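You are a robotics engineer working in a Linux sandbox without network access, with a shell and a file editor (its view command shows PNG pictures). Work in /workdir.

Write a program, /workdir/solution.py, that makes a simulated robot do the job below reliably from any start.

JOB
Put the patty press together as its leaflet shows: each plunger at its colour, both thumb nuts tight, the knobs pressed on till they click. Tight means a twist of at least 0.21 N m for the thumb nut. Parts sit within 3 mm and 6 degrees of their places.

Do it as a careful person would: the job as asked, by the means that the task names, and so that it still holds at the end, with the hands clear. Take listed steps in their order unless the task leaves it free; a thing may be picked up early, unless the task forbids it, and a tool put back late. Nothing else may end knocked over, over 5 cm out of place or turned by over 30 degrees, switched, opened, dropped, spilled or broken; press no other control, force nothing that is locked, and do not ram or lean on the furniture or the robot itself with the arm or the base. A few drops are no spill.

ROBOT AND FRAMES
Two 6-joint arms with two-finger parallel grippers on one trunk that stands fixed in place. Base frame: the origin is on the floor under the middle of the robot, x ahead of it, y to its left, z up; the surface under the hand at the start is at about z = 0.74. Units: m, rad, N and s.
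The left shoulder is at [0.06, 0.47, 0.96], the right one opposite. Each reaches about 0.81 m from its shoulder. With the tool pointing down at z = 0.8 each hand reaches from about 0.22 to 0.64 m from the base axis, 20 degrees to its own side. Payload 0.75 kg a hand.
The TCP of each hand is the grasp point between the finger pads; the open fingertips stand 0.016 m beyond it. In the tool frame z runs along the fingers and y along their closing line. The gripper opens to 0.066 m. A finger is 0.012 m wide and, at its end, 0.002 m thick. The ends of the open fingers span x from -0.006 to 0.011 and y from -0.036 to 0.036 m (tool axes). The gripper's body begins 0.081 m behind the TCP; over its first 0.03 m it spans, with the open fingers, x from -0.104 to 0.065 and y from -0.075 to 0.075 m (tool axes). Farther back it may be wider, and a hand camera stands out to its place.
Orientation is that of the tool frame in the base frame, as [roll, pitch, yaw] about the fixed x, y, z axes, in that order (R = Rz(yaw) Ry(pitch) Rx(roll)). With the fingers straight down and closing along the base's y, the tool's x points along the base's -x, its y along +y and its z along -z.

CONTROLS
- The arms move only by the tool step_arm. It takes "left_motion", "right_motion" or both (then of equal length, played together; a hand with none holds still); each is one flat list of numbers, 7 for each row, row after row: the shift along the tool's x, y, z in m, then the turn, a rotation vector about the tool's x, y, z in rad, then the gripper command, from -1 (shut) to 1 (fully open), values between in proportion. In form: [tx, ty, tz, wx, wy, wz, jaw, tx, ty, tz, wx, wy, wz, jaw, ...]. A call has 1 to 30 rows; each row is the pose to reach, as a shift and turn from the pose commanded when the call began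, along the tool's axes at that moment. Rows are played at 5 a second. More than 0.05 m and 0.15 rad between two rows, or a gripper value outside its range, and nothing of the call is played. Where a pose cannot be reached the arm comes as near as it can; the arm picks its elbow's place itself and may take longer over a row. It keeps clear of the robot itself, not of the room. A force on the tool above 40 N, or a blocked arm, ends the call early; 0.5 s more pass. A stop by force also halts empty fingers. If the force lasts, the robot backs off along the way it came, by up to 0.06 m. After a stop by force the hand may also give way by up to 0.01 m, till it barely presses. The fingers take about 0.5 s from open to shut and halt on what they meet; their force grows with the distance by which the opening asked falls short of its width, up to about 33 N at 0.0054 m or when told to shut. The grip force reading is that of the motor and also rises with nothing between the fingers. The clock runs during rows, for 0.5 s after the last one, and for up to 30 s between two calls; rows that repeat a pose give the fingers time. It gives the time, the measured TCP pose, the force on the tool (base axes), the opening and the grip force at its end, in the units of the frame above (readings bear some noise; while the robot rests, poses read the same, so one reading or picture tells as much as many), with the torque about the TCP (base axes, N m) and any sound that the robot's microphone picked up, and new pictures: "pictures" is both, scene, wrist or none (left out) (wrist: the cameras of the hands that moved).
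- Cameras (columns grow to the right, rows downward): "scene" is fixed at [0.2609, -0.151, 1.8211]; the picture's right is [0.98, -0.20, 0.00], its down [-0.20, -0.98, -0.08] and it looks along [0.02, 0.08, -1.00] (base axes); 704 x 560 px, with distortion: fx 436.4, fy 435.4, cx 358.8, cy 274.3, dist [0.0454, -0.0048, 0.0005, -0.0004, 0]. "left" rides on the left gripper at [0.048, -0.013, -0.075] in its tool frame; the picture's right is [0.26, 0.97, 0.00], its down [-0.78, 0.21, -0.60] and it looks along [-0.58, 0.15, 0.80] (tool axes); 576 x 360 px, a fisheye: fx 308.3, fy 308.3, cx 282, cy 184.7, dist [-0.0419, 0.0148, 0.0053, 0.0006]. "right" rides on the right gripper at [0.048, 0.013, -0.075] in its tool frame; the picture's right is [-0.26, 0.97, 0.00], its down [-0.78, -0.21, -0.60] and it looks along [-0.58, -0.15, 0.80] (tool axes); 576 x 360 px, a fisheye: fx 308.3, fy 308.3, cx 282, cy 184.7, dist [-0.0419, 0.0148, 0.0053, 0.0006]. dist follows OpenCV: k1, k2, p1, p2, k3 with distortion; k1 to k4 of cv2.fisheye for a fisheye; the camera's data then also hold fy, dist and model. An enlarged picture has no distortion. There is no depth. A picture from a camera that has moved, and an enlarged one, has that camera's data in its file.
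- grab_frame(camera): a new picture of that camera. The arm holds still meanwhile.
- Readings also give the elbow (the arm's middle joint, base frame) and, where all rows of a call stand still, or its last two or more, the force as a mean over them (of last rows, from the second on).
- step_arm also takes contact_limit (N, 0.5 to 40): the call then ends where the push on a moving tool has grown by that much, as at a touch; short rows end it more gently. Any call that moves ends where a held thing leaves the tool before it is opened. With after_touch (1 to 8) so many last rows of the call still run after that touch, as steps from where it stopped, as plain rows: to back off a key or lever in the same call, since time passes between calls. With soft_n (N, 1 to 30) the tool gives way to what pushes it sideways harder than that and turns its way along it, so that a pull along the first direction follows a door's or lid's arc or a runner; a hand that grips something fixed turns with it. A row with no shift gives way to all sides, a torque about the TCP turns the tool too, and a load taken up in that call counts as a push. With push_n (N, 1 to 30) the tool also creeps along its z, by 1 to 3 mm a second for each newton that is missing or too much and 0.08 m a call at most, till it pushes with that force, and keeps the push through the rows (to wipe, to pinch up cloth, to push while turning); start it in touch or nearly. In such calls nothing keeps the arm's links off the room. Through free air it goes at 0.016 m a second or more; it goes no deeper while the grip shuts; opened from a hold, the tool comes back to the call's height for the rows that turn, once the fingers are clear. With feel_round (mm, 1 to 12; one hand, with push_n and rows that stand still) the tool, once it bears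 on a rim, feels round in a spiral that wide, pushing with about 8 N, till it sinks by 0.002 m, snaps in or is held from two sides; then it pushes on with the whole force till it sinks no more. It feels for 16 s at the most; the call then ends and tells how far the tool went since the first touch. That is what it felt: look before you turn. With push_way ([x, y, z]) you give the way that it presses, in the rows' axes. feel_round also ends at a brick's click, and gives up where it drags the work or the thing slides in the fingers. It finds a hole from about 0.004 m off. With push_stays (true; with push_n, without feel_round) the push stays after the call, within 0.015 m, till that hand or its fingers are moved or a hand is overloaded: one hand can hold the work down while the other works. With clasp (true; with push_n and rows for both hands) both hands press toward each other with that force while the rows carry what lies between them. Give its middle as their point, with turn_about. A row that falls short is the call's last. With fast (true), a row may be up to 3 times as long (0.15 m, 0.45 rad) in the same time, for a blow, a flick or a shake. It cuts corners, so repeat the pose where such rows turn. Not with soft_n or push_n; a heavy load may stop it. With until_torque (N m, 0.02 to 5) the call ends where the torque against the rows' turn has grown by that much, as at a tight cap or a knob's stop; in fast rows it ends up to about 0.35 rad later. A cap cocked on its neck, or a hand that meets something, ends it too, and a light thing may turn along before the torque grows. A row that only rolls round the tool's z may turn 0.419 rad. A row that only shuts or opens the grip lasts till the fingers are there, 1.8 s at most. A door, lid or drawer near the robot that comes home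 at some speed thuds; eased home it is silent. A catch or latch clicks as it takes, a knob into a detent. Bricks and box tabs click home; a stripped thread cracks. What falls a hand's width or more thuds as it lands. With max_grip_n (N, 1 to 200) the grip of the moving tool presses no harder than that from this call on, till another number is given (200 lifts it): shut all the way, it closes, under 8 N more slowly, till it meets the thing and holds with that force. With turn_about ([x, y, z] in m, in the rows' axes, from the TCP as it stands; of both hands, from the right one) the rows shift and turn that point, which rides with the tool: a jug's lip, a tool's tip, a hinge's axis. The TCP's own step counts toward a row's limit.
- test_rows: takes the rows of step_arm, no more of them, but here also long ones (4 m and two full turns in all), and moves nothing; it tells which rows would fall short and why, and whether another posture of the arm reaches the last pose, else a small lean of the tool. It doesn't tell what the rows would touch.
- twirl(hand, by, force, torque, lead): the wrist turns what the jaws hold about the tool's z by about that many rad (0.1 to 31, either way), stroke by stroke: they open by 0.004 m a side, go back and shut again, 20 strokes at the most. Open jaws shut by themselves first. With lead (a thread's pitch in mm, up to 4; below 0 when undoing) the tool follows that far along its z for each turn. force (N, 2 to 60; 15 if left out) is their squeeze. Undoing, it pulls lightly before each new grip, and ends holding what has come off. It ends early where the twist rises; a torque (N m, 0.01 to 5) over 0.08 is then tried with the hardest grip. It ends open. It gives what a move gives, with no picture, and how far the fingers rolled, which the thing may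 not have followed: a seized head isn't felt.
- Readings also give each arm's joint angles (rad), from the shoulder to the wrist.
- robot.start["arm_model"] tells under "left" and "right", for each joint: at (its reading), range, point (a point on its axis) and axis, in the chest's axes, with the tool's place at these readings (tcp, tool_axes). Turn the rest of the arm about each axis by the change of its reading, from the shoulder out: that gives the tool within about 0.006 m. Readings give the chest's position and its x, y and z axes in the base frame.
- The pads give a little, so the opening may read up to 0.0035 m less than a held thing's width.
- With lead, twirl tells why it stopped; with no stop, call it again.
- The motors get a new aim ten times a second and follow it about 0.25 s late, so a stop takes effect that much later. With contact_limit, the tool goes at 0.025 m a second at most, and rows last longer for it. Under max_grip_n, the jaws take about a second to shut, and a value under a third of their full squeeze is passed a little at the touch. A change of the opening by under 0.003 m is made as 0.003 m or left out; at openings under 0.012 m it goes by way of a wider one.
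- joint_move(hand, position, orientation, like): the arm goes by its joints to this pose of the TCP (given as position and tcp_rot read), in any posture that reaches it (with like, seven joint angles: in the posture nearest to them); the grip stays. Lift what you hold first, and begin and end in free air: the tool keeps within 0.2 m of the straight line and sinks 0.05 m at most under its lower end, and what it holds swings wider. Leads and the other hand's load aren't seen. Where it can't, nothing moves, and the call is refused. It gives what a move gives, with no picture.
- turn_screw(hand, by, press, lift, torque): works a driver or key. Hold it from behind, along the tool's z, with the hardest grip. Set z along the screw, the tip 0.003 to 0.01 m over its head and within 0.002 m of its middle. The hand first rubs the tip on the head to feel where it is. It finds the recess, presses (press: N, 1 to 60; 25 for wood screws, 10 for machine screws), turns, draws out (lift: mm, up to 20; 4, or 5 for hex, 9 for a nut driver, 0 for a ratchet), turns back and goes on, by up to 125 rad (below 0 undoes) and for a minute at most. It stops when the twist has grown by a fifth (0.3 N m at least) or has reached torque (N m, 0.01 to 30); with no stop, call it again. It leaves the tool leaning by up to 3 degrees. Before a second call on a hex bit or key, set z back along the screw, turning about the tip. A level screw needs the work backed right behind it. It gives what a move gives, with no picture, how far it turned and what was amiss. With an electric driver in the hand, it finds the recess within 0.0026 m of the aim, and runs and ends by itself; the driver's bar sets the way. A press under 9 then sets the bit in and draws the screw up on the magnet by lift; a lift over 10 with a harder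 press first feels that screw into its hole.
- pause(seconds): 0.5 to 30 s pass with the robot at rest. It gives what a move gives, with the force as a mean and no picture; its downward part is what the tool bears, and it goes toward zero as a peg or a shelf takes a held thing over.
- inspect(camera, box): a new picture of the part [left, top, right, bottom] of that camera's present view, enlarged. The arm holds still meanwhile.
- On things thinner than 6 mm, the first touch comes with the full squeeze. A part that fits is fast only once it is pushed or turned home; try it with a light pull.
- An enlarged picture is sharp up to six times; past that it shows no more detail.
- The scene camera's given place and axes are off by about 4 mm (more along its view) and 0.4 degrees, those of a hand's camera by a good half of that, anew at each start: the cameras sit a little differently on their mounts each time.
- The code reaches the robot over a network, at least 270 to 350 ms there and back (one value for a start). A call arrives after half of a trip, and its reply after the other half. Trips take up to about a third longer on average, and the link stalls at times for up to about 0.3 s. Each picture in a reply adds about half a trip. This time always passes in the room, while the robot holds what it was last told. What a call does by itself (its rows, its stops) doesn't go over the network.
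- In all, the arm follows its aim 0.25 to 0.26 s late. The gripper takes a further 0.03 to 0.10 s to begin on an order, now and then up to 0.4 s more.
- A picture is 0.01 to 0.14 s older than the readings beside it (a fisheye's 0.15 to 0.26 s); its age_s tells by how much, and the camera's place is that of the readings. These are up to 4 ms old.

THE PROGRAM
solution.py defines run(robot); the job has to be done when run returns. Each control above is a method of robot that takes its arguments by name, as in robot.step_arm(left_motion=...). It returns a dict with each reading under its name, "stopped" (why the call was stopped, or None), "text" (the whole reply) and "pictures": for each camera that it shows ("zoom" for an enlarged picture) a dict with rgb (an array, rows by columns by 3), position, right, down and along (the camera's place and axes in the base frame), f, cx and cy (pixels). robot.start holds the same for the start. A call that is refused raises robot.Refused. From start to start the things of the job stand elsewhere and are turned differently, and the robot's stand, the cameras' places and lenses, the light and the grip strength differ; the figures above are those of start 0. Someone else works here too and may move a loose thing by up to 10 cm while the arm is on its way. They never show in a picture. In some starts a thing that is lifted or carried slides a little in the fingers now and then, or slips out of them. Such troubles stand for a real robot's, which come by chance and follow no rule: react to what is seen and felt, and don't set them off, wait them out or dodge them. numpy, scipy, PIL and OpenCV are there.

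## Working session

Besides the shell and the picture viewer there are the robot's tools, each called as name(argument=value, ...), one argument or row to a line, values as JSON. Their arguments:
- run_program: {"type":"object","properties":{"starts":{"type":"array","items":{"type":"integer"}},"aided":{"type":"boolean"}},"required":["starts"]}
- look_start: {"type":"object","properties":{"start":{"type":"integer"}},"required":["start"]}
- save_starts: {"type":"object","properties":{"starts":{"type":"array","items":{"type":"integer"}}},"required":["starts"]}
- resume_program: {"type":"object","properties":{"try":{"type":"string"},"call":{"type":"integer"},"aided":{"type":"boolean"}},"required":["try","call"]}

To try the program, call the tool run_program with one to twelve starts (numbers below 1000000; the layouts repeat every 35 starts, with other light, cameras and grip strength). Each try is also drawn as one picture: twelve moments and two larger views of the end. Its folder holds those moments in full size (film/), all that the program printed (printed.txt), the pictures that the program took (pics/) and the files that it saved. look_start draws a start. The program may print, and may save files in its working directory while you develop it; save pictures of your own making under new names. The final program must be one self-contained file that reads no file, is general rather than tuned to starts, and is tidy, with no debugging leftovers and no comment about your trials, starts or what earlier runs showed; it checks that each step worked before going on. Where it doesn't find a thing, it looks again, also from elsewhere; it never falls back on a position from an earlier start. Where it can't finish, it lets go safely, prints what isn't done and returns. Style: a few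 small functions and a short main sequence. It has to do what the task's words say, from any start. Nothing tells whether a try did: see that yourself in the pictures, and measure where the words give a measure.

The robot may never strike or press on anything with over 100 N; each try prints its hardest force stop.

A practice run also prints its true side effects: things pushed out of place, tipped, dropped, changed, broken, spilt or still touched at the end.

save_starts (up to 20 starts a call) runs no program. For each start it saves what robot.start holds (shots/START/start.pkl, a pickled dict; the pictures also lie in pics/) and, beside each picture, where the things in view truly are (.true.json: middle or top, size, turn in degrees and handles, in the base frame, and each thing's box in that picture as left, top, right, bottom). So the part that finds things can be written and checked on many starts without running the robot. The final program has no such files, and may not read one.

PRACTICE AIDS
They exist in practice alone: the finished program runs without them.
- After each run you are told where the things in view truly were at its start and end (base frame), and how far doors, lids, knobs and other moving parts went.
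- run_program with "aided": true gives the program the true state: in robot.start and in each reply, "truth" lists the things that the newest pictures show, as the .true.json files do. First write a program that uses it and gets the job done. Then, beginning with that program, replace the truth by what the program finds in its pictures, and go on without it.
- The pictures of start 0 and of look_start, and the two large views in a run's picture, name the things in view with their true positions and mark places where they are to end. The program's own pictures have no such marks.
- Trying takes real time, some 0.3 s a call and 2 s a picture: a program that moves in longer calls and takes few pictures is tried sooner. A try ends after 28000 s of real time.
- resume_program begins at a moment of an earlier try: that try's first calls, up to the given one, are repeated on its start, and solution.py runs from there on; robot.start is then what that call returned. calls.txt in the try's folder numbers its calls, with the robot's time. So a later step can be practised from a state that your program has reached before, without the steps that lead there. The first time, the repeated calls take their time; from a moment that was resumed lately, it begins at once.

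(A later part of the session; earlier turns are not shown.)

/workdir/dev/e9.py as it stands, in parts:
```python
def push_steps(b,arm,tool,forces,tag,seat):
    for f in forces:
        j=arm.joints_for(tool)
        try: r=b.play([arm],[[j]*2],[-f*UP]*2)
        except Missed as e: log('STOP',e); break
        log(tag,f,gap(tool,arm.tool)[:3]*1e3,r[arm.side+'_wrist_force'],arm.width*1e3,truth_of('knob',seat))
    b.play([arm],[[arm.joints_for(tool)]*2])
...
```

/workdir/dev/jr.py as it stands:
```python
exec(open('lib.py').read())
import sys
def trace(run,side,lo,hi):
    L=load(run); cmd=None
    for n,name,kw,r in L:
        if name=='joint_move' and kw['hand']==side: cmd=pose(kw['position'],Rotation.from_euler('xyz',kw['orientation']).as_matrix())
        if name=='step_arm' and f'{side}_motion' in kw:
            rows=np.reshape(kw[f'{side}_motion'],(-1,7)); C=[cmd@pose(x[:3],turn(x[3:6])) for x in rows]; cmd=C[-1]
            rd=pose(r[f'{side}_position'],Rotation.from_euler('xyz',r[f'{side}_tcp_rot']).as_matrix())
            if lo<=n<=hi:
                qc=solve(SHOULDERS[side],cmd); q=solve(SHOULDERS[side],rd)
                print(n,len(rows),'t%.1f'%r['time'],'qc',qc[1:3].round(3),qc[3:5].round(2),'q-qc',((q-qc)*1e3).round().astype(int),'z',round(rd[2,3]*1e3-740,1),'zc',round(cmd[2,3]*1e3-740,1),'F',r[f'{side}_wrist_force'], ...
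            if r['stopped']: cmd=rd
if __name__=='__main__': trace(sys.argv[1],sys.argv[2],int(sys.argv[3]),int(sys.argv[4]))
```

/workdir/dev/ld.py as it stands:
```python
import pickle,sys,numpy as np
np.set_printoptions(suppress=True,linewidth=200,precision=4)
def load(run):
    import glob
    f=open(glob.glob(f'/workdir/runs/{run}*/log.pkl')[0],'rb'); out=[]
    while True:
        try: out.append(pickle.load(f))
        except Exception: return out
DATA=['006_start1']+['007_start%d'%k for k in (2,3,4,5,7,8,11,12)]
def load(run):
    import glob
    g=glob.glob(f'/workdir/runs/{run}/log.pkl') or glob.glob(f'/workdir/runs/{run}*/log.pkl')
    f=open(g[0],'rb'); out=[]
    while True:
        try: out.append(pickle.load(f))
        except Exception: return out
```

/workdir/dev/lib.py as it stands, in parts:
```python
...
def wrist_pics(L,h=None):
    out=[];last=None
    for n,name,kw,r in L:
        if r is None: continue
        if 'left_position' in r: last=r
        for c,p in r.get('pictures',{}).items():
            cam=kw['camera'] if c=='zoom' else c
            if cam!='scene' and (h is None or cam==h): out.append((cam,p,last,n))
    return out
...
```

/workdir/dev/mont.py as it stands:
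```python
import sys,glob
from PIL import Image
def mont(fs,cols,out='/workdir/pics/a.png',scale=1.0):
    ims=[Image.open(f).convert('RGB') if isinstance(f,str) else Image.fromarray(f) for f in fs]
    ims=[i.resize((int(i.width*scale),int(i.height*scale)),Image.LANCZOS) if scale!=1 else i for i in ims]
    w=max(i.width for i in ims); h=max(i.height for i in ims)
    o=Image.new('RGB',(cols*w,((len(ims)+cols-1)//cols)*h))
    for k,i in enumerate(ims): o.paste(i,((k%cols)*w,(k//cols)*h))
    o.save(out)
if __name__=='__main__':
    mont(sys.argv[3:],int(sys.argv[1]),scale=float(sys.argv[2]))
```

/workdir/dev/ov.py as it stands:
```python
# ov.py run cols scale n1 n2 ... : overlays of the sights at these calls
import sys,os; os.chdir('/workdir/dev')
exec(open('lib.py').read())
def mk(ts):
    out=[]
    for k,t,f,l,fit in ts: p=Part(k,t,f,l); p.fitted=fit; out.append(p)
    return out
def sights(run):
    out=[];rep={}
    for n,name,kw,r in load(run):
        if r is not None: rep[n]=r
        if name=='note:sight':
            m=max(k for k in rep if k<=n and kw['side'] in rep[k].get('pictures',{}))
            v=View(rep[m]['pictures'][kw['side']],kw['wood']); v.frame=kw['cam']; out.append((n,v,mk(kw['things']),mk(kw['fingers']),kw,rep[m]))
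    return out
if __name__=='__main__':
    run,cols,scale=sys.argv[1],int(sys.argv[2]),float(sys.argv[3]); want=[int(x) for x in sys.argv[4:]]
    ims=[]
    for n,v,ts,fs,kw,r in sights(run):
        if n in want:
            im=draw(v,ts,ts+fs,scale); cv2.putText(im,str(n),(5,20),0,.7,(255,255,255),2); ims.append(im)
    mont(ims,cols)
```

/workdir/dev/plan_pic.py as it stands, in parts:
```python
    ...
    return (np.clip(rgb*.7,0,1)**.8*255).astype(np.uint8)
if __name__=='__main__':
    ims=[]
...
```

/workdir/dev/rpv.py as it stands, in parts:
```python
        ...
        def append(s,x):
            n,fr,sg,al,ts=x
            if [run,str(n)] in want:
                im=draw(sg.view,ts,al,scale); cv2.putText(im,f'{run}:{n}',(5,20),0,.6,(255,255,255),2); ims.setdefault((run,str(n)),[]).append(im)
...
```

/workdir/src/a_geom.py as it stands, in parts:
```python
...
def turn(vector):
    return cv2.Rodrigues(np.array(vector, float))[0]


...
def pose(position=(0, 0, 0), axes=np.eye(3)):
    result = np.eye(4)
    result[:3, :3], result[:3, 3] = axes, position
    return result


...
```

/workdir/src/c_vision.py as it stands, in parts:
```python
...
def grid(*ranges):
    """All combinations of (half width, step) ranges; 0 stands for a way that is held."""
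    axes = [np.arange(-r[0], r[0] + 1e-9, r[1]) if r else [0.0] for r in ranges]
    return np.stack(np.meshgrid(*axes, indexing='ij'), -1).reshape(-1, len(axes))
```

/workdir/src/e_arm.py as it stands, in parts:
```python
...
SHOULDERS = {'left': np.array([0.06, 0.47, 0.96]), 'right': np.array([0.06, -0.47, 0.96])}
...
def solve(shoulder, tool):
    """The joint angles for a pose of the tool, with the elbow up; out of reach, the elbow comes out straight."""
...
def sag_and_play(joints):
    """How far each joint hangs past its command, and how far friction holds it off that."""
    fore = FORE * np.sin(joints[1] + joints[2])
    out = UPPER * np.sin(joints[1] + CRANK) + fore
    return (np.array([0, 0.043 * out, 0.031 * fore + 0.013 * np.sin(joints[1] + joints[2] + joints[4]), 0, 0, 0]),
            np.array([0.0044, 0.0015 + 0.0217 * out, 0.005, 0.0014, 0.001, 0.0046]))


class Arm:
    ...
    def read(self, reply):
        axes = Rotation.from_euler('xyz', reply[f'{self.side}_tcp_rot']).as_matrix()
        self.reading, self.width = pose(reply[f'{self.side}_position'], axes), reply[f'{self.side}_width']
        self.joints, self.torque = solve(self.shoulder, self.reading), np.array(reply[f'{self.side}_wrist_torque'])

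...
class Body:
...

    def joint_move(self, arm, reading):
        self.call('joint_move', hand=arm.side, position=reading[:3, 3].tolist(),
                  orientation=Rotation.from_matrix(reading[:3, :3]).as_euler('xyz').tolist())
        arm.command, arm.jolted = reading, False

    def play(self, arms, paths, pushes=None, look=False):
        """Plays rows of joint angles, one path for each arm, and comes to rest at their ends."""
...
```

```bash
cd /workdir; sed -n '/^57 plan/,/^172 MISSED/p' runs/018_start8/log.txt | cut -c1-200 | grep -v "route\|mount" | head -90
```

```text
57 plan disc 4.68 [[left -21.00 [0.91 -2.39] [0.65 -2.83]]] 
60 locate left 0.89 160 [0.96 -3.99 1.59 -0.38 0.27 -0.14] [0.21 0.23 0.50 0.20 0.19 0.14]
60 refit disc 1.00 [-0.01 -0.00 0.00 0.00 0.00 0.00]
61 locate left 0.94 151 [-1.10 0.99 -2.14 -0.04 0.09 0.10] [0.14 0.15 0.34 0.19 0.17 0.12]
61 refit disc 1.00 [0.02 -0.00 0.00 0.00 0.00 0.00]
62 align 0 [[0.12 -0.37 0.80 -2.40 -1.62 1.45]] [-0.58]
64 align 0 [[0.03 -0.28 2.42 -3.75 -0.27 2.29]] [0.24]
65 closed [45.20]
67 grip disc 0.90 [102] [1.15 1.65 -2.01 -0.56 -0.44 -0.03]
67 locate left 0.82 583 [1.92 -0.71 1.86 0.54 -0.09 -0.36] [0.18 0.17 0.16 0.09 0.11 0.05]
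68 grip disc 0.89 [101] [0.17 -0.05 0.12 0.17 0.01 -0.04]
68 locate left 0.80 524 [-0.19 0.19 0.00 0.08 0.06 -0.01] [0.14 0.16 0.14 0.08 0.09 0.05]
73 align 4 [[-1.48 -2.08 0.94 -6.98 -1.18 -0.79]] [-0.73]
74 lower 5.00 [[1.96 0.86 6.97]]
75 lower -1.50 [[2.12 0.50 6.74]]
76 grip disc 0.90 [102] [-0.20 0.05 0.20 0.30 0.12 -0.03]
76 locate left 0.81 505 [1.01 -1.05 0.13 -0.20 -0.13 0.03] [0.13 0.16 0.13 0.08 0.09 0.05]
77 grip disc 0.90 [102] [0.09 0.09 -0.10 0.12 0.02 -0.03]
77 locate left 0.81 503 [-0.48 0.97 -0.06 0.15 0.07 -0.02] [0.13 0.16 0.14 0.08 0.08 0.05]
82 align 4 [[-2.29 -1.70 1.92 -1.58 1.45 -1.56]] [0.71]
83 lower 3.74 [[3.20 0.59 8.87]]
84 grip disc 0.89 [103] [-0.37 -0.18 0.05 -0.02 -0.07 -0.02]
84 locate left 0.81 536 [0.55 -0.52 0.07 -0.13 -0.10 0.01] [0.13 0.15 0.14 0.07 0.08 0.05]
85 grip disc 0.90 [102] [0.21 0.33 0.12 -0.09 -0.12 -0.03]
85 locate left 0.81 526 [-0.41 0.59 -1.57 0.13 0.09 -0.00] [0.13 0.16 0.14 0.07 0.08 0.05]
90 align 4 [[-2.54 -1.43 0.62 -1.66 2.65 -2.26]] [-0.81]
91 lower 5.87 [[2.03 1.91 7.66]]
92 lower 1.87 [[2.91 0.55 5.88]]
93 grip disc 0.90 [103] [0.18 -0.62 -0.14 0.17 0.03 -0.02]
93 locate left 0.81 520 [0.05 -0.05 1.32 -0.03 -0.01 -0.00] [0.13 0.15 0.14 0.07 0.08 0.05]
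94 grip disc 0.89 [102] [-0.02 0.54 0.06 0.04 -0.01 -0.03]
94 locate left 0.80 500 [-0.68 0.64 -1.56 0.16 0.13 -0.00] [0.12 0.15 0.13 0.07 0.08 0.05]
99 align 4 [[-1.26 -2.55 1.10 -3.59 -0.38 -1.31]] [0.68]
100 lower 2.88 [[1.95 0.95 6.45]]
101 lower -1.50 [[2.09 0.26 6.07]]
102 grip disc 0.89 [102] [-0.00 -0.07 0.34 0.86 0.46 -0.04]
102 locate left 0.80 543 [0.20 -0.53 1.35 -0.09 -0.03 -0.06] [0.14 0.15 0.15 0.08 0.08 0.05]
103 grip disc 0.90 [102] [-0.02 0.03 -0.32 0.44 0.23 -0.03]
103 locate left 0.78 512 [0.48 0.19 0.29 0.05 -0.07 0.03] [0.14 0.17 0.14 0.08 0.09 0.05]
108 align 4 [[-3.84 -2.07 -2.00 -2.24 5.89 -3.52]] [-2.80]
109 lower 3.07 [[3.74 2.22 7.19]]
110 grip disc 0.90 [102] [-0.14 0.11 0.05 0.28 0.16 -0.03]
110 locate left 0.80 497 [-0.05 -0.18 -0.15 -0.05 0.06 0.01] [0.13 0.16 0.13 0.08 0.09 0.05]
111 grip disc 0.91 [103] [0.11 -0.15 -0.16 0.08 0.05 -0.03]
111 locate left 0.79 500 [0.13 -0.18 1.47 -0.04 -0.00 -0.01] [0.13 0.16 0.13 0.08 0.09 0.05]
116 align 4 [[-1.34 -1.52 -0.65 -6.16 3.58 -0.07]] [-0.49]
117 lower 4.19 [[1.53 -0.49 8.16]]
118 lower -1.50 [[1.74 -1.39 8.14]]
119 grip disc 0.90 [103] [-0.44 0.27 0.17 0.60 0.37 -0.04]
119 locate left 0.78 518 [0.86 -0.76 1.12 -0.09 -0.09 -0.04] [0.13 0.16 0.14 0.08 0.09 0.05]
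120 grip disc 0.89 [103] [0.12 0.20 0.08 0.35 0.20 -0.05]
120 locate left 0.81 511 [-0.89 0.73 -2.55 0.07 0.14 0.03] [0.14 0.17 0.14 0.08 0.09 0.05]
125 align 4 [[-2.78 -1.43 -0.49 -1.07 4.93 -2.50]] [-1.21]
126 lower 5.14 [[2.33 2.06 8.37]]
127 lower -1.50 [[3.93 -1.12 7.20]]
128 grip disc 0.89 [103] [0.21 -0.18 -0.11 0.10 0.06 -0.06]
128 locate left 0.78 505 [-0.02 0.48 0.05 -0.00 0.03 0.05] [0.13 0.16 0.14 0.08 0.09 0.05]
129 grip disc 0.89 [102] [-0.13 0.28 0.03 -0.05 -0.03 -0.04]
129 locate left 0.76 526 [0.33 -0.29 -0.60 0.04 -0.07 0.05] [0.13 0.16 0.14 0.08 0.09 0.05]
134 align 4 [[-2.61 -1.08 -0.85 1.11 4.98 -2.28]] [-0.67]
135 lower 4.20 [[1.79 1.83 7.61]]
136 lower -1.50 [[2.03 1.58 7.21]]
137 grip disc 0.89 [102] [-0.05 -0.15 0.13 0.18 0.11 -0.04]
137 locate left 0.80 513 [0.09 -0.40 2.69 -0.05 0.00 -0.13] [0.14 0.16 0.15 0.08 0.09 0.05]
138 grip disc 0.89 [104] [-0.11 -0.13 0.11 0.37 0.23 -0.02]
138 locate left 0.76 511 [0.26 0.36 -2.06 -0.00 0.01 0.07] [0.14 0.17 0.14 0.08 0.10 0.05]
143 align 4 [[-4.43 -3.29 -0.72 0.56 5.45 -4.91]] [-0.51]
144 lower 4.21 [[5.14 2.29 8.21]]
145 grip disc 0.89 [102] [0.04 0.40 -0.09 -0.01 -0.04 -0.05]
145 locate left 0.78 518 [-0.84 0.48 -0.35 0.06 0.13 -0.00] [0.14 0.16 0.15 0.08 0.09 0.05]
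146 grip disc 0.89 [102] [0.09 -0.11 0.23 -0.22 -0.15 -0.03]
146 locate left 0.78 525 [0.25 -0.35 0.04 -0.00 -0.01 0.02] [0.13 0.16 0.14 0.08 0.09 0.05]
151 align 4 [[-0.01 -1.44 1.47 -0.92 -3.35 -1.65]] [0.30]
152 lower 5.21 [[1.21 -0.35 8.28]]
153 lower -1.50 [[1.37 -1.18 7.69]]
154 grip disc 0.88 [103] [-0.39 0.46 0.12 1.65 0.89 -0.03]
154 locate left 0.77 546 [-0.02 -0.07 0.22 -0.04 -0.03 -0.01] [0.14 0.15 0.15 0.08 0.09 0.05]
155 grip disc 0.90 [103] [-0.02 -0.08 -0.32 0.86 0.47 -0.04]
155 locate left 0.76 527 [0.37 -0.02 0.18 0.06 -0.14 -0.09] [0.14 0.16 0.14 0.09 0.10 0.05]
160 align 4 [[-1.46 -0.94 -0.57 -0.99 5.89 -2.63]] [0.61]
161 lower 4.69 [[1.57 -0.51 7.89]]
162 lower -1.50 [[2.01 -1.44 7.11]]
163 grip disc 0.90 [103] [-0.01 0.11 0.21 0.10 0.03 -0.03]
163 locate left 0.78 530 [0.08 0.24 -0.18 -0.00 0.05 0.08] [0.14 0.16 0.15 0.08 0.10 0.05]
164 grip disc 0.90 [102] [0.15 0.11 0.22 0.03 0.00 -0.03]
164 locate left 0.79 518 [-0.86 0.46 -0.30 0.07 0.16 -0.03] [0.13 0.16 0.14 0.08 0.09 0.05]
169 align 4 [[-4.45 -2.47 -1.57 0.08 3.05 -6.39]] [-1.77]
170 lower 4.11 [[3.65 3.77 7.40]]
171 lower -1.50 [[4.14 2.77 7.20]]
172 MISSED the disc does not go on
```

```bash
cd /workdir/dev; export OMP_NUM_THREADS=1; python jr.py 018_start8 left 66 84;  sed -n '/^199 plan/,/^250 /p' ../runs/018_start8/log.txt | cut -c1-200 | grep -v "route\|mount\|locate\|grip" | head -30; python ov.py 018_start8 3 1.05 61 68 77 201 213 222; python - <<'E'
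exec(open('lib.py').read())
L=load('018_start8')
for n,name,kw,r in L:
    if n in(73,75,83,219,220,221) and r and r.get('truth'): print(n,name,[ (t['centre'],t['tilt']) for t in r['truth'] if 'disc' in t['name']])
    if name=='note:map' and n<20: print(kw['things'][0][2])
E
```

```text
66 6 t198.2 qc [0.979 0.911] [-0.34  0.94] q-qc [ 0 25 13  4  6  0] z 41.5 zc 62.1 F [-5.8, 3.0, -0.7]  []
67 23 t203.8 qc [1.078 0.626] [-0.19  1.06] q-qc [-3 26 13 -1  0  6] z 65.3 zc 87.2 F [-2.0, 0.8, -0.7]  []
68 6 t206.2 qc [1.097 0.637] [-0.2   1.04] q-qc [ 1 24 13  0 -1  1] z 51.8 zc 72.3 F [6.5, -3.8, -0.6]  []
69 5 t208.4 qc [1.099 0.648] [-0.2   1.02] q-qc [ 3 23  6  3 11  3] z 49.4 zc 67.7 F [-10.0, 9.0, 1.0]  []
70 5 t210.5 qc [1.101 0.65 ] [-0.2   1.03] q-qc [ 4 23  7  1  4  2] z 47.8 zc 65.7 F [3.8, -3.2, 0.7]  []
71 5 t212.4 qc [1.102 0.65 ] [-0.2   1.03] q-qc [ 4 20 15  3 -4 -1] z 46.4 zc 64.8 F [5.7, -5.8, -0.9]  []
72 5 t214.3 qc [1.102 0.65 ] [-0.2   1.03] q-qc [ 3 27  2  2 11  0] z 45.3 zc 64.9 F [-4.5, 3.8, -0.3]  []
73 5 t216.2 qc [1.101 0.65 ] [-0.2   1.03] q-qc [ 3 28  2  3  9  0] z 45.6 zc 65.8 F [3.1, -2.3, -1.2]  []
74 8 t218.7 qc [1.111 0.651] [-0.2   1.01] q-qc [ 3 22 10  1  0  1] z 41.5 zc 59.4 F [-1.4, 1.5, 0.2]  []
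75 8 t221.1 qc [1.122 0.651] [-0.2  1. ] q-qc [ 3 12  8 -2 10  2] z 41.3 zc 52.9 F [-10.8, 11.1, 5.5]  []
76 6 t223.3 qc [1.092 0.644] [-0.2   1.03] q-qc [ 1 26 26  3 -5  2] z 47.0 zc 73.3 F [-1.5, 1.8, -1.4]  []
77 5 t225.5 qc [1.083 0.668] [-0.2   1.01] q-qc [ 3 29 19  1 -9  2] z 46.6 zc 72.2 F [11.2, -10.6, -2.5]  []
78 5 t227.7 qc [1.088 0.666] [-0.21  1.  ] q-qc [ 2 25  6  5  1 -4] z 51.6 zc 70.4 F [7.1, -5.5, -1.5]  []
79 5 t229.5 qc [1.093 0.669] [-0.2   1.01] q-qc [ 3 22  7  0  5  5] z 48.6 zc 65.7 F [-2.3, 1.3, -0.4]  []
80 5 t231.4 qc [1.095 0.671] [-0.2   1.01] q-qc [ 4 29  1  2 10  3] z 43.0 zc 63.3 F [-1.6, 1.4, 0.5]  []
81 5 t233.3 qc [1.094 0.669] [-0.2   1.01] q-qc [ 4 28 12  2 -2  0] z 42.1 zc 64.8 F [-3.0, 3.3, -1.7]  []
82 5 t235.1 qc [1.091 0.668] [-0.2   1.01] q-qc [ 4 32  8  2  0  2] z 43.2 zc 66.9 F [9.4, -9.1, -2.4]  []
83 6 t237.2 qc [1.101 0.668] [-0.21  0.99] q-qc [ 4 18 17  1 -3  2] z 43.2 zc 61.3 F [2.9, -2.4, -0.8]  []
84 6 t239.2 qc [1.074 0.667] [-0.2   1.01] q-qc [ 0 27 16  1 -1  1] z 54.6 zc 78.5 F [-5.1, 4.9, -1.7]  []
199 plan disc 5.28 [[left 42.00 [1.15 0.81] [1.21 0.86]]] 
200 refit disc 1.00 [0.01 0.06 0.00 0.00 0.00 0.00]
201 refit disc 0.99 [-0.04 0.07 0.00 0.00 0.00 0.00]
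202 align 0 [[-0.84 -0.20 -0.45 -1.24 -0.71 0.50]] [-0.21]
205 align 1 [[0.60 0.67 0.25 2.94 -0.71 4.01]] [-0.53]
206 closed [45.90]
214 align 4 [[-1.82 -1.26 -0.33 -0.46 4.73 0.69]] [-1.05]
215 lower 5.00 [[1.93 0.75 6.88]]
216 lower -1.50 [[2.58 -1.21 6.45]]
223 align 4 [[-2.59 -1.26 -0.87 -1.83 6.38 2.19]] [-0.76]
224 lower 3.45 [[3.48 0.38 8.38]]
231 align 4 [[-2.09 -1.30 -0.49 -3.61 5.53 2.56]] [-1.00]
232 lower 5.38 [[2.24 1.32 7.70]]
233 lower -1.50 [[4.32 -2.71 7.93]]
240 align 4 [[-2.60 -1.47 -0.62 3.21 0.36 -4.11]] [-0.43]
241 lower 4.93 [[2.98 0.49 7.45]]
242 lower -1.50 [[4.03 -1.41 7.09]]
249 align 4 [[-0.75 -0.61 -0.06 -4.77 4.75 4.82]] [-0.92]
250 lower 4.09 [[1.64 -0.67 7.17]]
[[ 1.      0.0012  0.      0.5179]
 [-0.0012  1.      0.     -0.0799]
 [ 0.      0.      1.      0.74  ]
 [ 0.      0.      0.      1.    ]]
73 step_arm [([0.331, 0.024, 0.747], 0), ([0.521, -0.007, 0.772], 0), ([0.52, -0.075, 0.761], 0)]
75 step_arm [([0.331, 0.024, 0.747], 0), ([0.522, -0.009, 0.768], 0), ([0.52, -0.075, 0.761], 0)]
83 step_arm [([0.331, 0.024, 0.747], 0), ([0.522, -0.009, 0.769], 0), ([0.52, -0.075, 0.761], 0)]
219 step_arm [([0.331, 0.024, 0.747], 0), ([0.523, -0.011, 0.775], 1), ([0.52, -0.074, 0.761], 0)]
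220 step_arm [([0.331, 0.024, 0.747], 0), ([0.522, -0.008, 0.772], 1), ([0.52, -0.074, 0.761], 0)]
221 step_arm [([0.331, 0.024, 0.747], 0), ([0.523, -0.008, 0.773], 1), ([0.52, -0.074, 0.761], 0)]
```

View /workdir/pics/a.png

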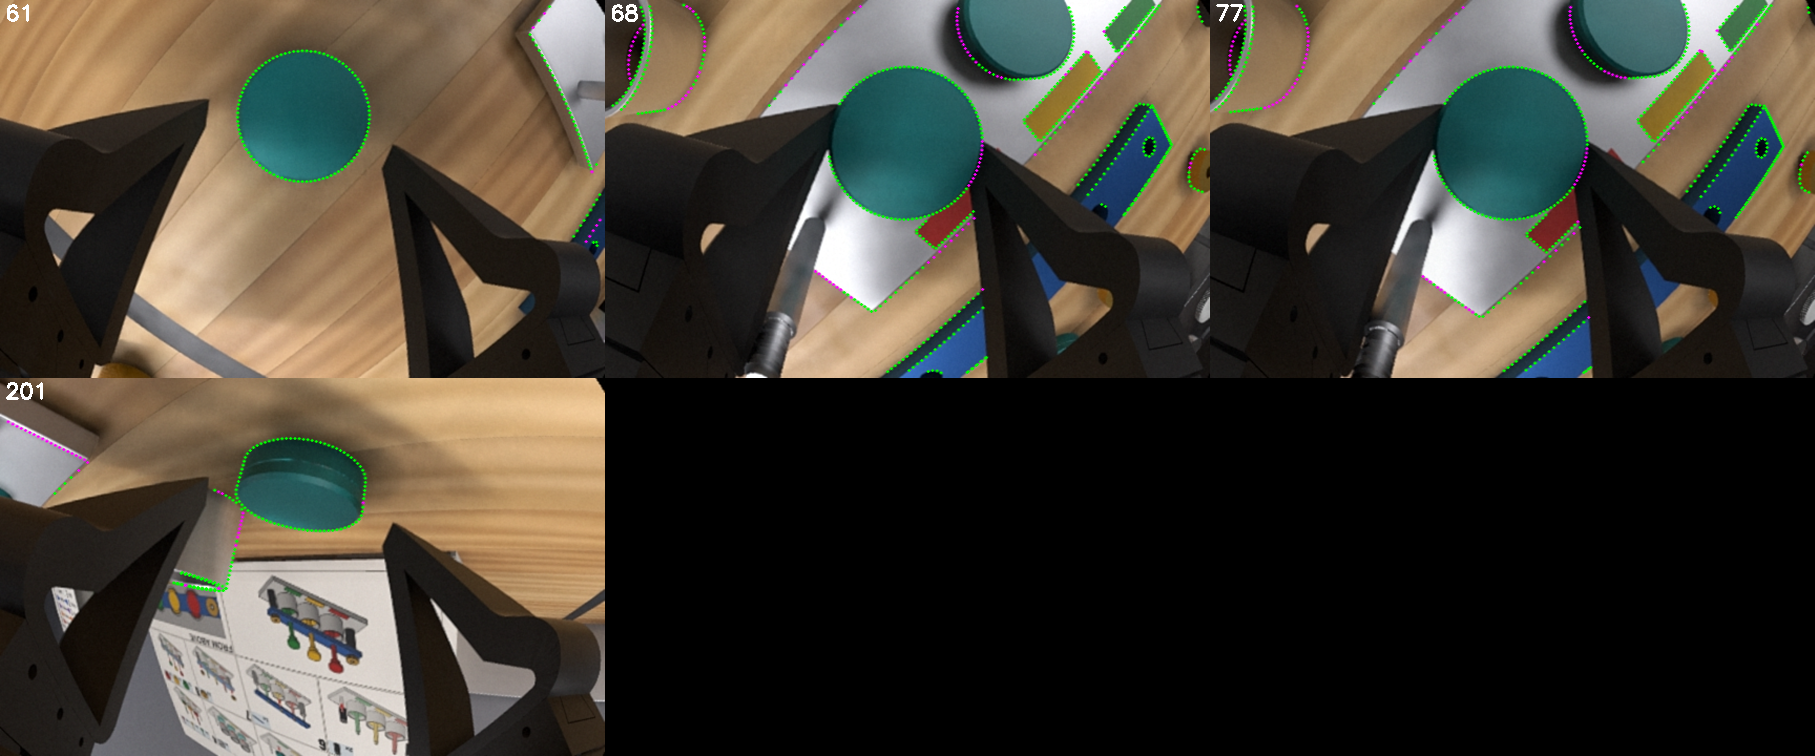

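```bash
cd /workdir/dev; export OMP_NUM_THREADS=1; cat > t_fric.py <<'E'
exec(open('lib.py').read())
import sys,pickle,os
def moves(run):
    f=f'/tmp/mv_{run}.pkl'
    if os.path.exists(f): return pickle.load(open(f,'rb'))
    L=load(run); cmd={}; out=[]; q0={}
    for n,name,kw,r in L:
        if r is None or 'left_position' not in r: continue
        for side in SHOULDERS:
            rd=pose(r[f'{side}_position'],Rotation.from_euler('xyz',r[f'{side}_tcp_rot']).as_matrix()); q=solve(SHOULDERS[side],rd)
            if name=='joint_move' and kw['hand']==side: cmd[side]=pose(kw['position'],Rotation.from_euler('xyz',kw['orientation']).as_matrix())
            if name=='step_arm' and f'{side}_motion' in kw:
                rows=np.reshape(kw[f'{side}_motion'],(-1,7)); C=[cmd[side]@pose(x[:3],turn(x[3:6])) for x in rows]
                Q=np.array([solve(SHOULDERS[side],c) for c in [cmd[side]]+C]); cmd[side]=C[-1]
                out.append(dict(n=n,side=side,Q=Q,q0=q0[side],q=q,stopped=r['stopped'],jaw=rows[-1,6],w=r[side+'_width'],F=r[side+'_wrist_force']))
                if r['stopped']: cmd[side]=rd
            q0[side]=q
    pickle.dump(out,open(f,'wb')); return out
if __name__=='__main__':
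  for run in sys.argv[1:]:
    M=moves(run)
    for side in SHOULDERS:
        rows=[]
        for j in range(6):
            big=[];stuck=[]
            for m in M:
                if m['side']!=side or m['stopped'] or len(m['Q'])<6 or (m['jaw']==-1 and m['n']>330): continue
                lead=m['Q'][-2][j]-m['Q'][-1][j]; sag,play=sag_and_play(m['q'])
                if abs(lead)<.8*play[j]: continue
                s=np.sign(lead); lag=s*(m['Q'][-2][j]+sag[j]-m['q'][j]); d=s*(m['q'][j]-m['q0'][j])
                (big if d>.008 else stuck if d<.001 else []).append((lag,play[j]))
            big=np.array(big)*1e3;stuck=np.array(stuck)*1e3
            rows.append('%4.1f+-%3.1f(%4.1f) st %4.1f'%(np.median(big[:,0]),np.subtract(*np.percentile(big[:,0],[84,16]))/2,big[:,1].mean(),np.percentile(stuck[:,0],90) if len(stuck) else 0) if len(big) else '-')
        print(run[4:],side[0],' | '.join(rows))
E
python t_fric.py 018_start{0,2,3,4,5,6,7,8,9,10,11,12}
```

```text
start0 l  3.7+-3.4( 4.4) st  7.5 | 12.9+-4.5(12.6) st 21.7 |  3.5+-5.9( 5.0) st 18.9 |  1.1+-7.4( 1.4) st 15.6 |  0.8+-4.8( 1.0) st 13.0 |  2.8+-6.7( 4.6) st 20.4
start0 r  4.9+-4.0( 4.4) st 51.6 | 13.8+-3.9(10.1) st 18.2 |  6.2+-2.8( 5.0) st 11.1 |  3.2+-1.6( 1.4) st -2.0 |  2.7+-1.4( 1.0) st  7.9 |  4.6+-4.6( 4.6) st 20.5
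start2 l  4.8+-2.4( 4.4) st 46.8 | 11.7+-4.8(11.2) st 30.4 |  5.8+-3.6( 5.0) st 27.5 |  0.1+-2.5( 1.4) st  6.0 |  1.4+-3.2( 1.0) st  7.8 |  2.8+-3.5( 4.6) st 19.9
start2 r  4.1+-1.3( 4.4) st 47.0 | 14.1+-2.6(12.5) st 26.8 |  5.5+-2.4( 5.0) st 17.4 |  2.6+-2.4( 1.4) st  9.3 |  1.4+-3.8( 1.0) st 10.7 |  3.5+-2.7( 4.6) st 31.4
start3 l  5.4+-1.8( 4.4) st 43.2 | 12.4+-3.4(11.5) st 29.3 |  6.5+-4.0( 5.0) st 25.1 |  0.8+-3.2( 1.4) st  8.8 |  2.0+-3.7( 1.0) st 11.1 |  3.0+-4.2( 4.6) st 36.7
start3 r  3.7+-1.3( 4.4) st 47.9 | 12.4+-4.1(12.7) st 28.8 |  4.4+-6.3( 5.0) st 24.5 |  0.6+-4.1( 1.4) st 10.1 |  0.2+-4.6( 1.0) st 24.9 |  3.1+-4.7( 4.6) st 30.7
start4 l  3.9+-2.4( 4.4) st  6.4 | 13.0+-6.4(10.6) st 16.4 |  4.9+-4.5( 5.0) st  8.4 |  2.4+-7.5( 1.4) st 18.3 |  0.7+-2.3( 1.0) st  9.5 |  3.9+-5.2( 4.6) st 14.5
start4 r  4.8+-1.4( 4.4) st  0.0 |  9.8+-2.8(10.0) st  0.0 |  6.7+-2.0( 5.0) st  0.0 |  3.2+-1.5( 1.4) st  0.0 |  1.0+-2.9( 1.0) st  0.0 |  8.3+-2.5( 4.6) st  0.0
start5 l  3.8+-1.3( 4.4) st 52.8 | 13.3+-3.6(12.0) st 15.4 |  4.5+-5.6( 5.0) st 14.5 |  3.4+-4.1( 1.4) st  9.4 |  2.3+-5.0( 1.0) st 11.1 |  4.7+-4.0( 4.6) st 24.3
start5 r  3.4+-2.5( 4.4) st  7.9 | 13.1+-3.4(12.0) st 22.0 |  6.1+-6.1( 5.0) st 17.0 |  3.2+-4.2( 1.4) st  7.9 |  2.4+-4.2( 1.0) st 11.4 |  6.2+-4.5( 4.6) st 19.2
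start6 l  3.6+-1.7( 4.4) st 10.4 | 13.5+-3.6(12.2) st 21.0 |  6.6+-4.7( 5.0) st 14.5 |  1.0+-3.1( 1.4) st  6.9 |  2.7+-4.3( 1.0) st 10.0 |  3.0+-5.0( 4.6) st 12.6
start6 r  4.3+-1.5( 4.4) st  8.3 | 14.4+-3.7(12.4) st 22.1 |  6.3+-5.2( 5.0) st 20.1 |  2.7+-4.2( 1.4) st  7.3 |  0.9+-4.1( 1.0) st 12.3 |  6.2+-3.6( 4.6) st 22.0
start7 l  4.4+-1.7( 4.4) st 10.0 | 13.1+-2.8(12.3) st 24.8 |  3.8+-4.2( 5.0) st 15.5 |  1.3+-2.6( 1.4) st  5.7 |  1.1+-3.6( 1.0) st 10.0 |  1.3+-4.1( 4.6) st 72.0
start7 r  4.4+-0.9( 4.4) st 52.8 | 12.8+-2.8(10.0) st 27.7 |  8.2+-1.2( 5.0) st 23.1 |  2.5+-1.8( 1.4) st  1.1 | -1.4+-2.4( 1.0) st  5.3 |  6.2+-1.7( 4.6) st 15.5
start8 l  3.9+-2.2( 4.4) st 22.6 | 14.0+-5.4(12.7) st 26.9 |  2.8+-7.9( 5.0) st 19.3 |  0.7+-7.7( 1.4) st 18.4 |  0.1+-4.3( 1.0) st 22.1 |  2.1+-7.1( 4.6) st 59.8
start8 r  5.0+-1.1( 4.4) st 40.9 | 12.8+-2.5(11.6) st 26.4 |  5.0+-3.2( 5.0) st 19.9 | -0.4+-4.7( 1.4) st 23.8 |  0.5+-4.4( 1.0) st 35.2 |  0.2+-5.0( 4.6) st 28.5
start9 l  3.5+-2.2( 4.4) st 52.7 | 13.4+-5.1(12.0) st 28.2 |  5.1+-5.4( 5.0) st 30.5 |  1.3+-3.3( 1.4) st  8.4 |  1.2+-5.8( 1.0) st 16.7 |  2.4+-3.5( 4.6) st 17.1
start9 r  5.8+-2.7( 4.4) st  8.5 | 11.3+-3.8(12.3) st 27.4 |  4.9+-3.7( 5.0) st 22.6 |  2.2+-4.1( 1.4) st  6.6 |  2.2+-3.6( 1.0) st  8.5 |  4.7+-2.6( 4.6) st 10.9
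start10 l  5.2+-1.7( 4.4) st 39.1 | 12.1+-4.2(12.3) st 19.0 |  5.8+-5.4( 5.0) st 15.8 |  2.5+-3.5( 1.4) st  5.6 |  2.0+-4.7( 1.0) st  9.9 |  5.9+-5.3( 4.6) st 11.0
start10 r  5.4+-2.1( 4.4) st 35.6 | 12.0+-4.3(12.1) st 32.0 |  5.2+-4.9( 5.0) st 30.8 |  1.9+-3.4( 1.4) st 10.2 |  1.4+-4.7( 1.0) st 12.3 |  5.0+-3.6( 4.6) st 67.3
start11 l  5.4+-1.9( 4.4) st 45.4 | 13.6+-3.3(12.4) st 29.8 |  6.3+-5.1( 5.0) st 21.9 |  0.9+-2.7( 1.4) st  7.9 |  2.7+-4.7( 1.0) st 17.4 |  3.4+-4.0( 4.6) st 18.1
start11 r  5.4+-1.6( 4.4) st  8.0 | 13.1+-3.6(12.5) st 29.7 |  5.4+-6.0( 5.0) st 25.6 |  4.7+-3.7( 1.4) st 10.7 |  1.1+-5.3( 1.0) st 15.6 |  5.3+-4.5( 4.6) st 22.2
start12 l  3.6+-2.7( 4.4) st  8.7 | 12.2+-4.1(12.1) st 17.6 |  4.3+-6.2( 5.0) st 18.8 |  0.3+-5.3( 1.4) st  6.3 |  3.2+-5.0( 1.0) st 12.4 |  2.7+-5.6( 4.6) st 20.7
start12 r  5.1+-1.5( 4.4) st 57.1 | 14.4+-3.4(11.8) st 32.6 |  7.1+-4.4( 5.0) st 34.2 |  0.9+-1.4( 1.4) st  5.2 |  0.5+-3.1( 1.0) st  7.1 |  6.2+-3.5( 4.6) st 34.4
```

```bash
cd /workdir/dev; export OMP_NUM_THREADS=1; cat > t_fric2.py <<'E'
exec(open('t_fric.py').read().split("if __name__")[0])
import matplotlib; matplotlib.use('Agg'); import matplotlib.pyplot as plt
runs=[f'018_start{i}' for i in (0,2,3,4,5,6,7,8,9,10,11,12)]
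fig,ax=plt.subplots(2,3,figsize=(18,11))
for j,a in enumerate(ax.ravel()):
    P=[]
    for k,run in enumerate(runs):
        for m in moves(run):
            if m['stopped'] or len(m['Q'])!=6 or (m['jaw']==-1 and m['n']>330): continue
            sag,play=sag_and_play(m['q'])
            want=m['Q'][-1][j]+sag[j]-m['q0'][j]
            if j==0 and abs(want)>.03: continue
            P.append((want,m['q'][j]-m['q0'][j],k+12*(m['side']=='left')))
    P=np.array(P); a.scatter(P[:,0]*1e3,P[:,1]*1e3,c=P[:,2],s=6,cmap='tab20'); a.plot([-20,20],[-20,20],'k',lw=.5); a.set_xlim(-15,15); a.set_ylim(-15,15); a.set_title(f'j{j}'); a.grid()
plt.tight_layout(); plt.savefig('/workdir/pics/a.png',dpi=90)
E
python t_fric2.py
```

```text
Traceback (most recent call last):
  File "/workdir/dev/t_fric2.py", line 2, in <module>
    import matplotlib; matplotlib.use('Agg'); import matplotlib.pyplot as plt
    ^^^^^^^^^^^^^^^^^
ModuleNotFoundError: No module named 'matplotlib'
```

View /workdir/pics/a.png

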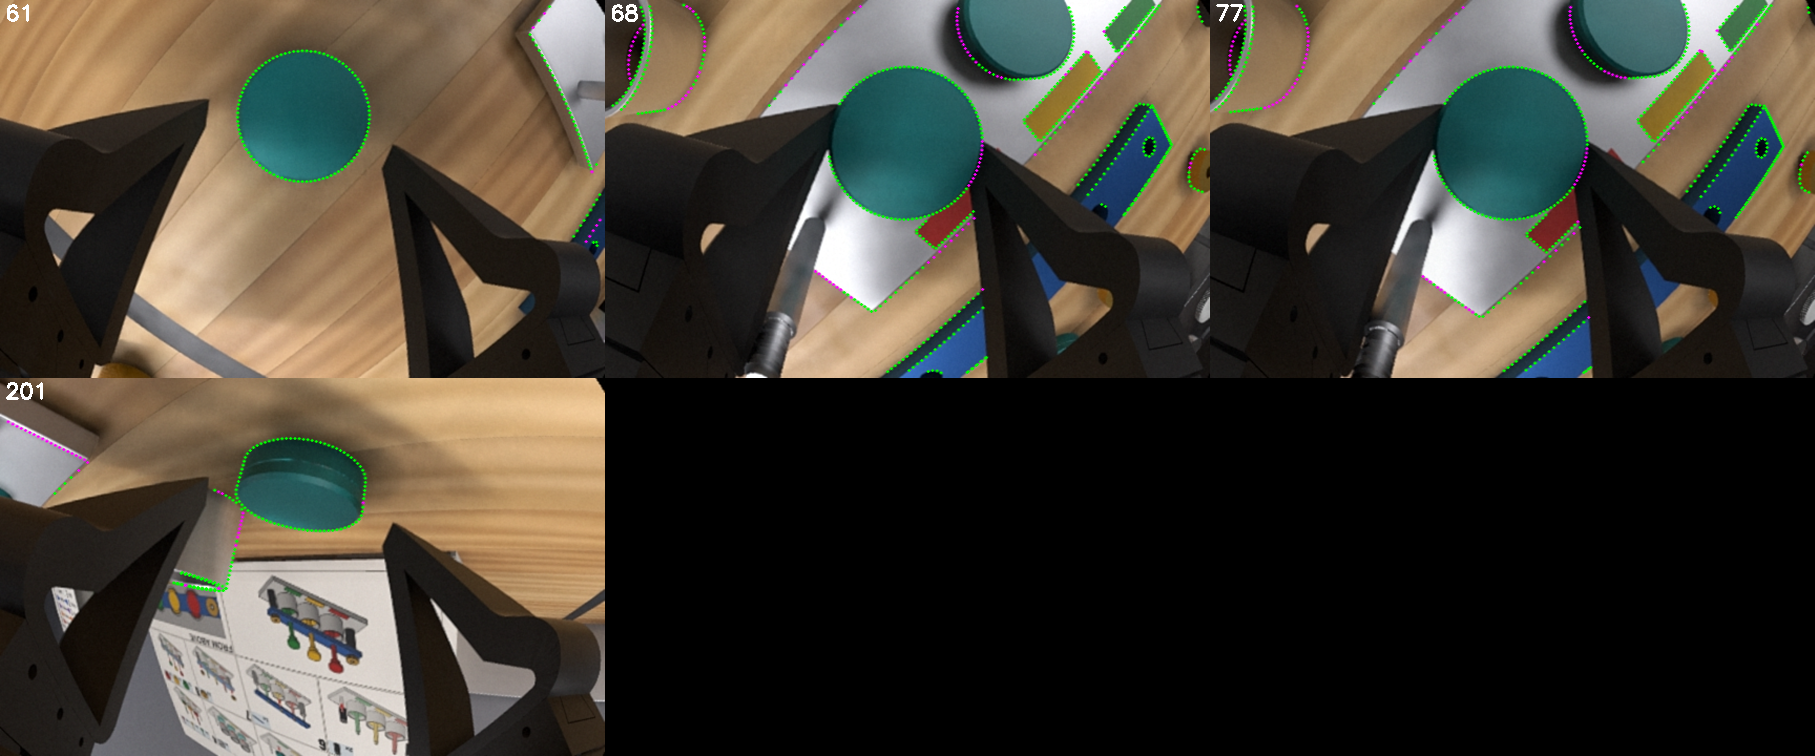

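```bash
cd /workdir/dev; export OMP_NUM_THREADS=1; cat >> lib.py <<'E'
def scatter(P,xl,yl,title='',size=560,lines=()):
    im=np.full((size,size,3),255,np.uint8); f=lambda x,y:(int((x-xl[0])/(xl[1]-xl[0])*size),int(size-(y-yl[0])/(yl[1]-yl[0])*size))
    for lim,ax in((xl,0),(yl,1)):
        st=10**np.floor(np.log10((lim[1]-lim[0])/3)); st*=5 if (lim[1]-lim[0])/st>16 else 1
        for v in np.arange(np.ceil(lim[0]/st)*st,lim[1],st):
            a,b=(f(v,yl[0]),f(v,yl[1])) if ax==0 else (f(xl[0],v),f(xl[1],v))
            cv2.line(im,a,b,(120,)*3 if abs(v)<1e-9 else (220,)*3,1); cv2.putText(im,'%g'%round(v,6),(a[0]+2,a[1]-3),0,.4,(0,0,0),1)
    for a,b in lines: cv2.line(im,f(*a),f(*b),(0,0,0),1)
    for p in P:
        k=int(p[2]) if len(p)>2 else 0; c=cv2.cvtColor(np.uint8([[[k*47%180,255,140+k*53%100]]]),cv2.COLOR_HSV2RGB)[0,0]
        cv2.circle(im,f(p[0],p[1]),2,tuple(int(x) for x in c),-1)
    cv2.putText(im,title,(40,20),0,.6,(0,0,0),2); cv2.rectangle(im,(0,0),(size-1,size-1),(0,0,0)); return im
E
cat > t_fric2.py <<'E'
exec(open('t_fric.py').read().split("if __name__")[0])
runs=[f'018_start{i}' for i in (0,2,3,4,5,6,7,8,9,10,11,12)]
ims=[]
for j in range(6):
    P=[]
    for k,run in enumerate(runs):
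        for m in moves(run):
            if m['stopped'] or len(m['Q'])!=6 or (m['jaw']==-1 and m['n']>330): continue
            sag,play=sag_and_play(m['q'])
            want=m['Q'][-1][j]+sag[j]-m['q0'][j]
            P.append((want*1e3,(m['q'][j]-m['q0'][j])*1e3,k+12*(m['side']=='left')))
    ims.append(scatter(P,(-15,15),(-15,15),f'j{j}',lines=[((-15,-15),(15,15))]))
mont(ims,3)
E
python t_fric2.py
```

```text
(no output)
```

View /workdir/pics/a.png

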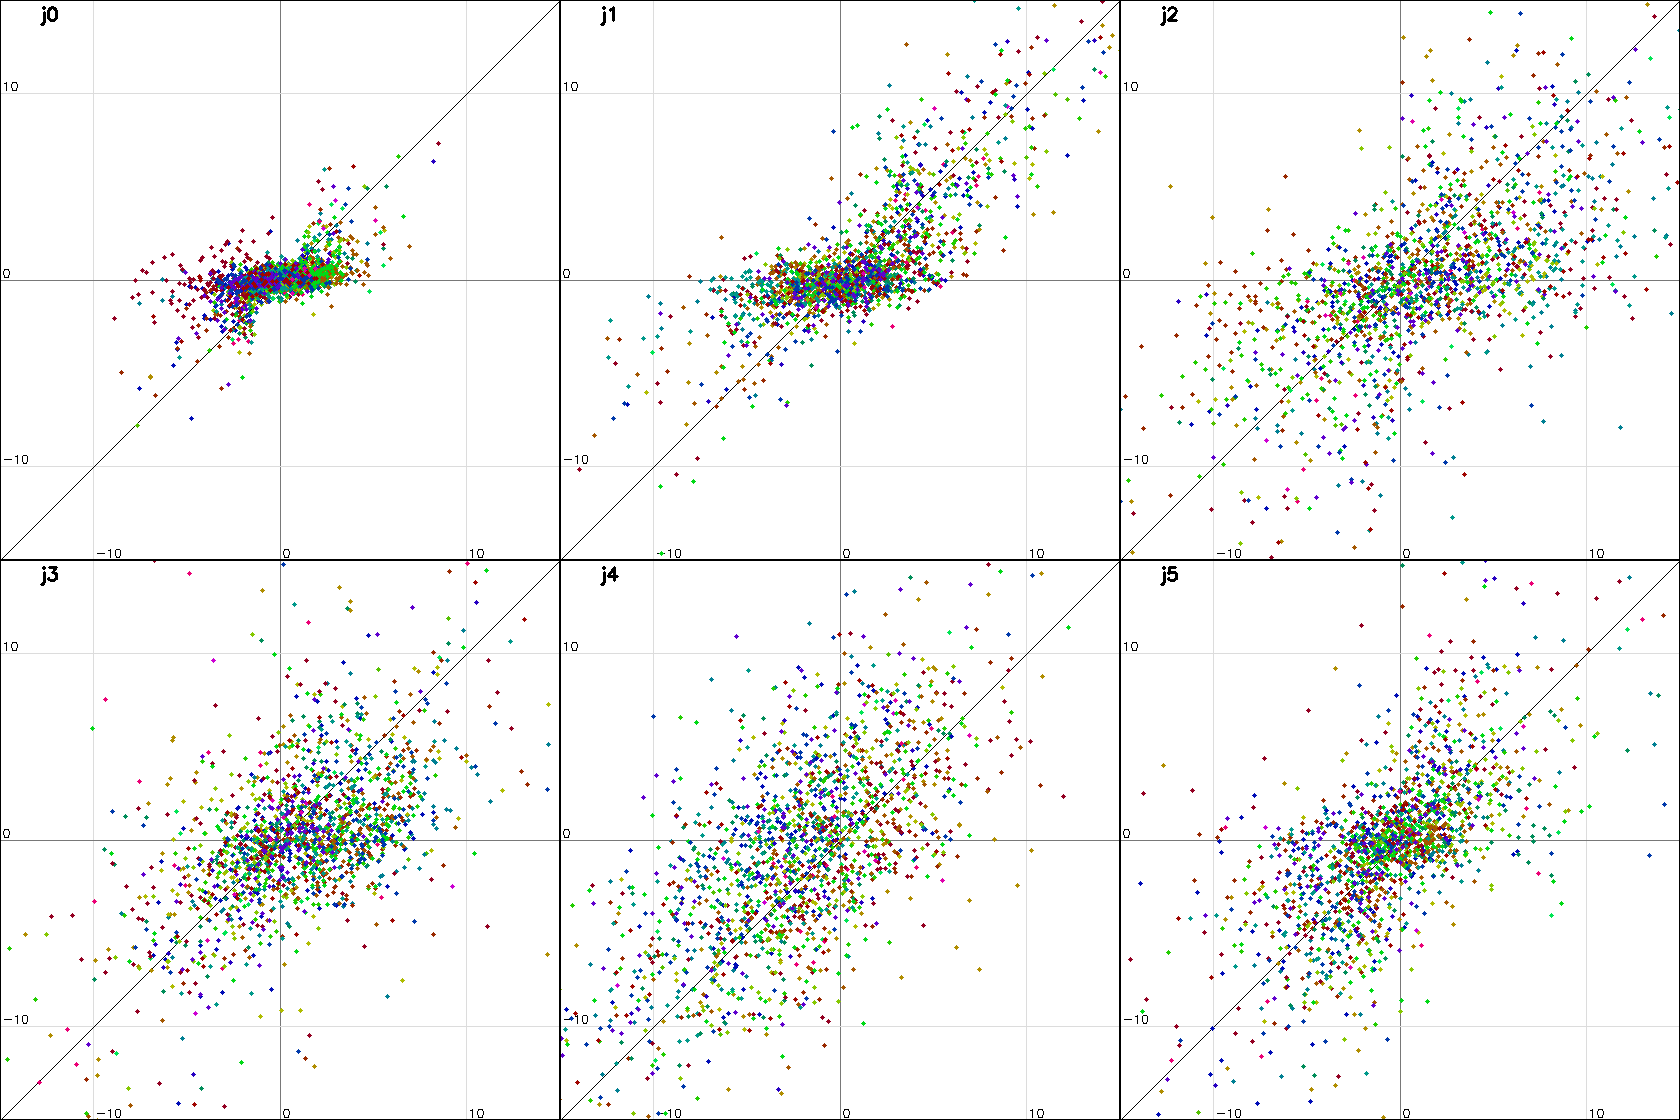

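```bash
cd /workdir/dev; export OMP_NUM_THREADS=1; cat > t_fric3.py <<'E'
exec(open('t_fric.py').read().split("if __name__")[0])
ims=[]
for run,side in [('018_start8','left'),('018_start3','left'),('018_start9','right'),('018_start11','right'),('018_start6','right'),('018_start10','left')]:
    P=[]
    for m in moves(run):
        if m['stopped'] or m['side']!=side or len(m['Q'])<6 or (m['jaw']==-1 and m['n']>330 and run!='018_start8'): continue
        d=m['q'][0]-m['q0'][0]; lead=m['Q'][-2][0]-m['Q'][-1][0]
        if abs(lead)<.004: continue
        P.append((m['q'][0],(m['q'][0]-m['Q'][-2][0])*1e3,(1 if lead>0 else 2) if abs(d)>.002 else 4))
    ims.append(scatter(P,(-1.5,1.5),(-15,15),run+side))
mont(ims,3)
E
python t_fric3.py
```

```text
(no output)
```

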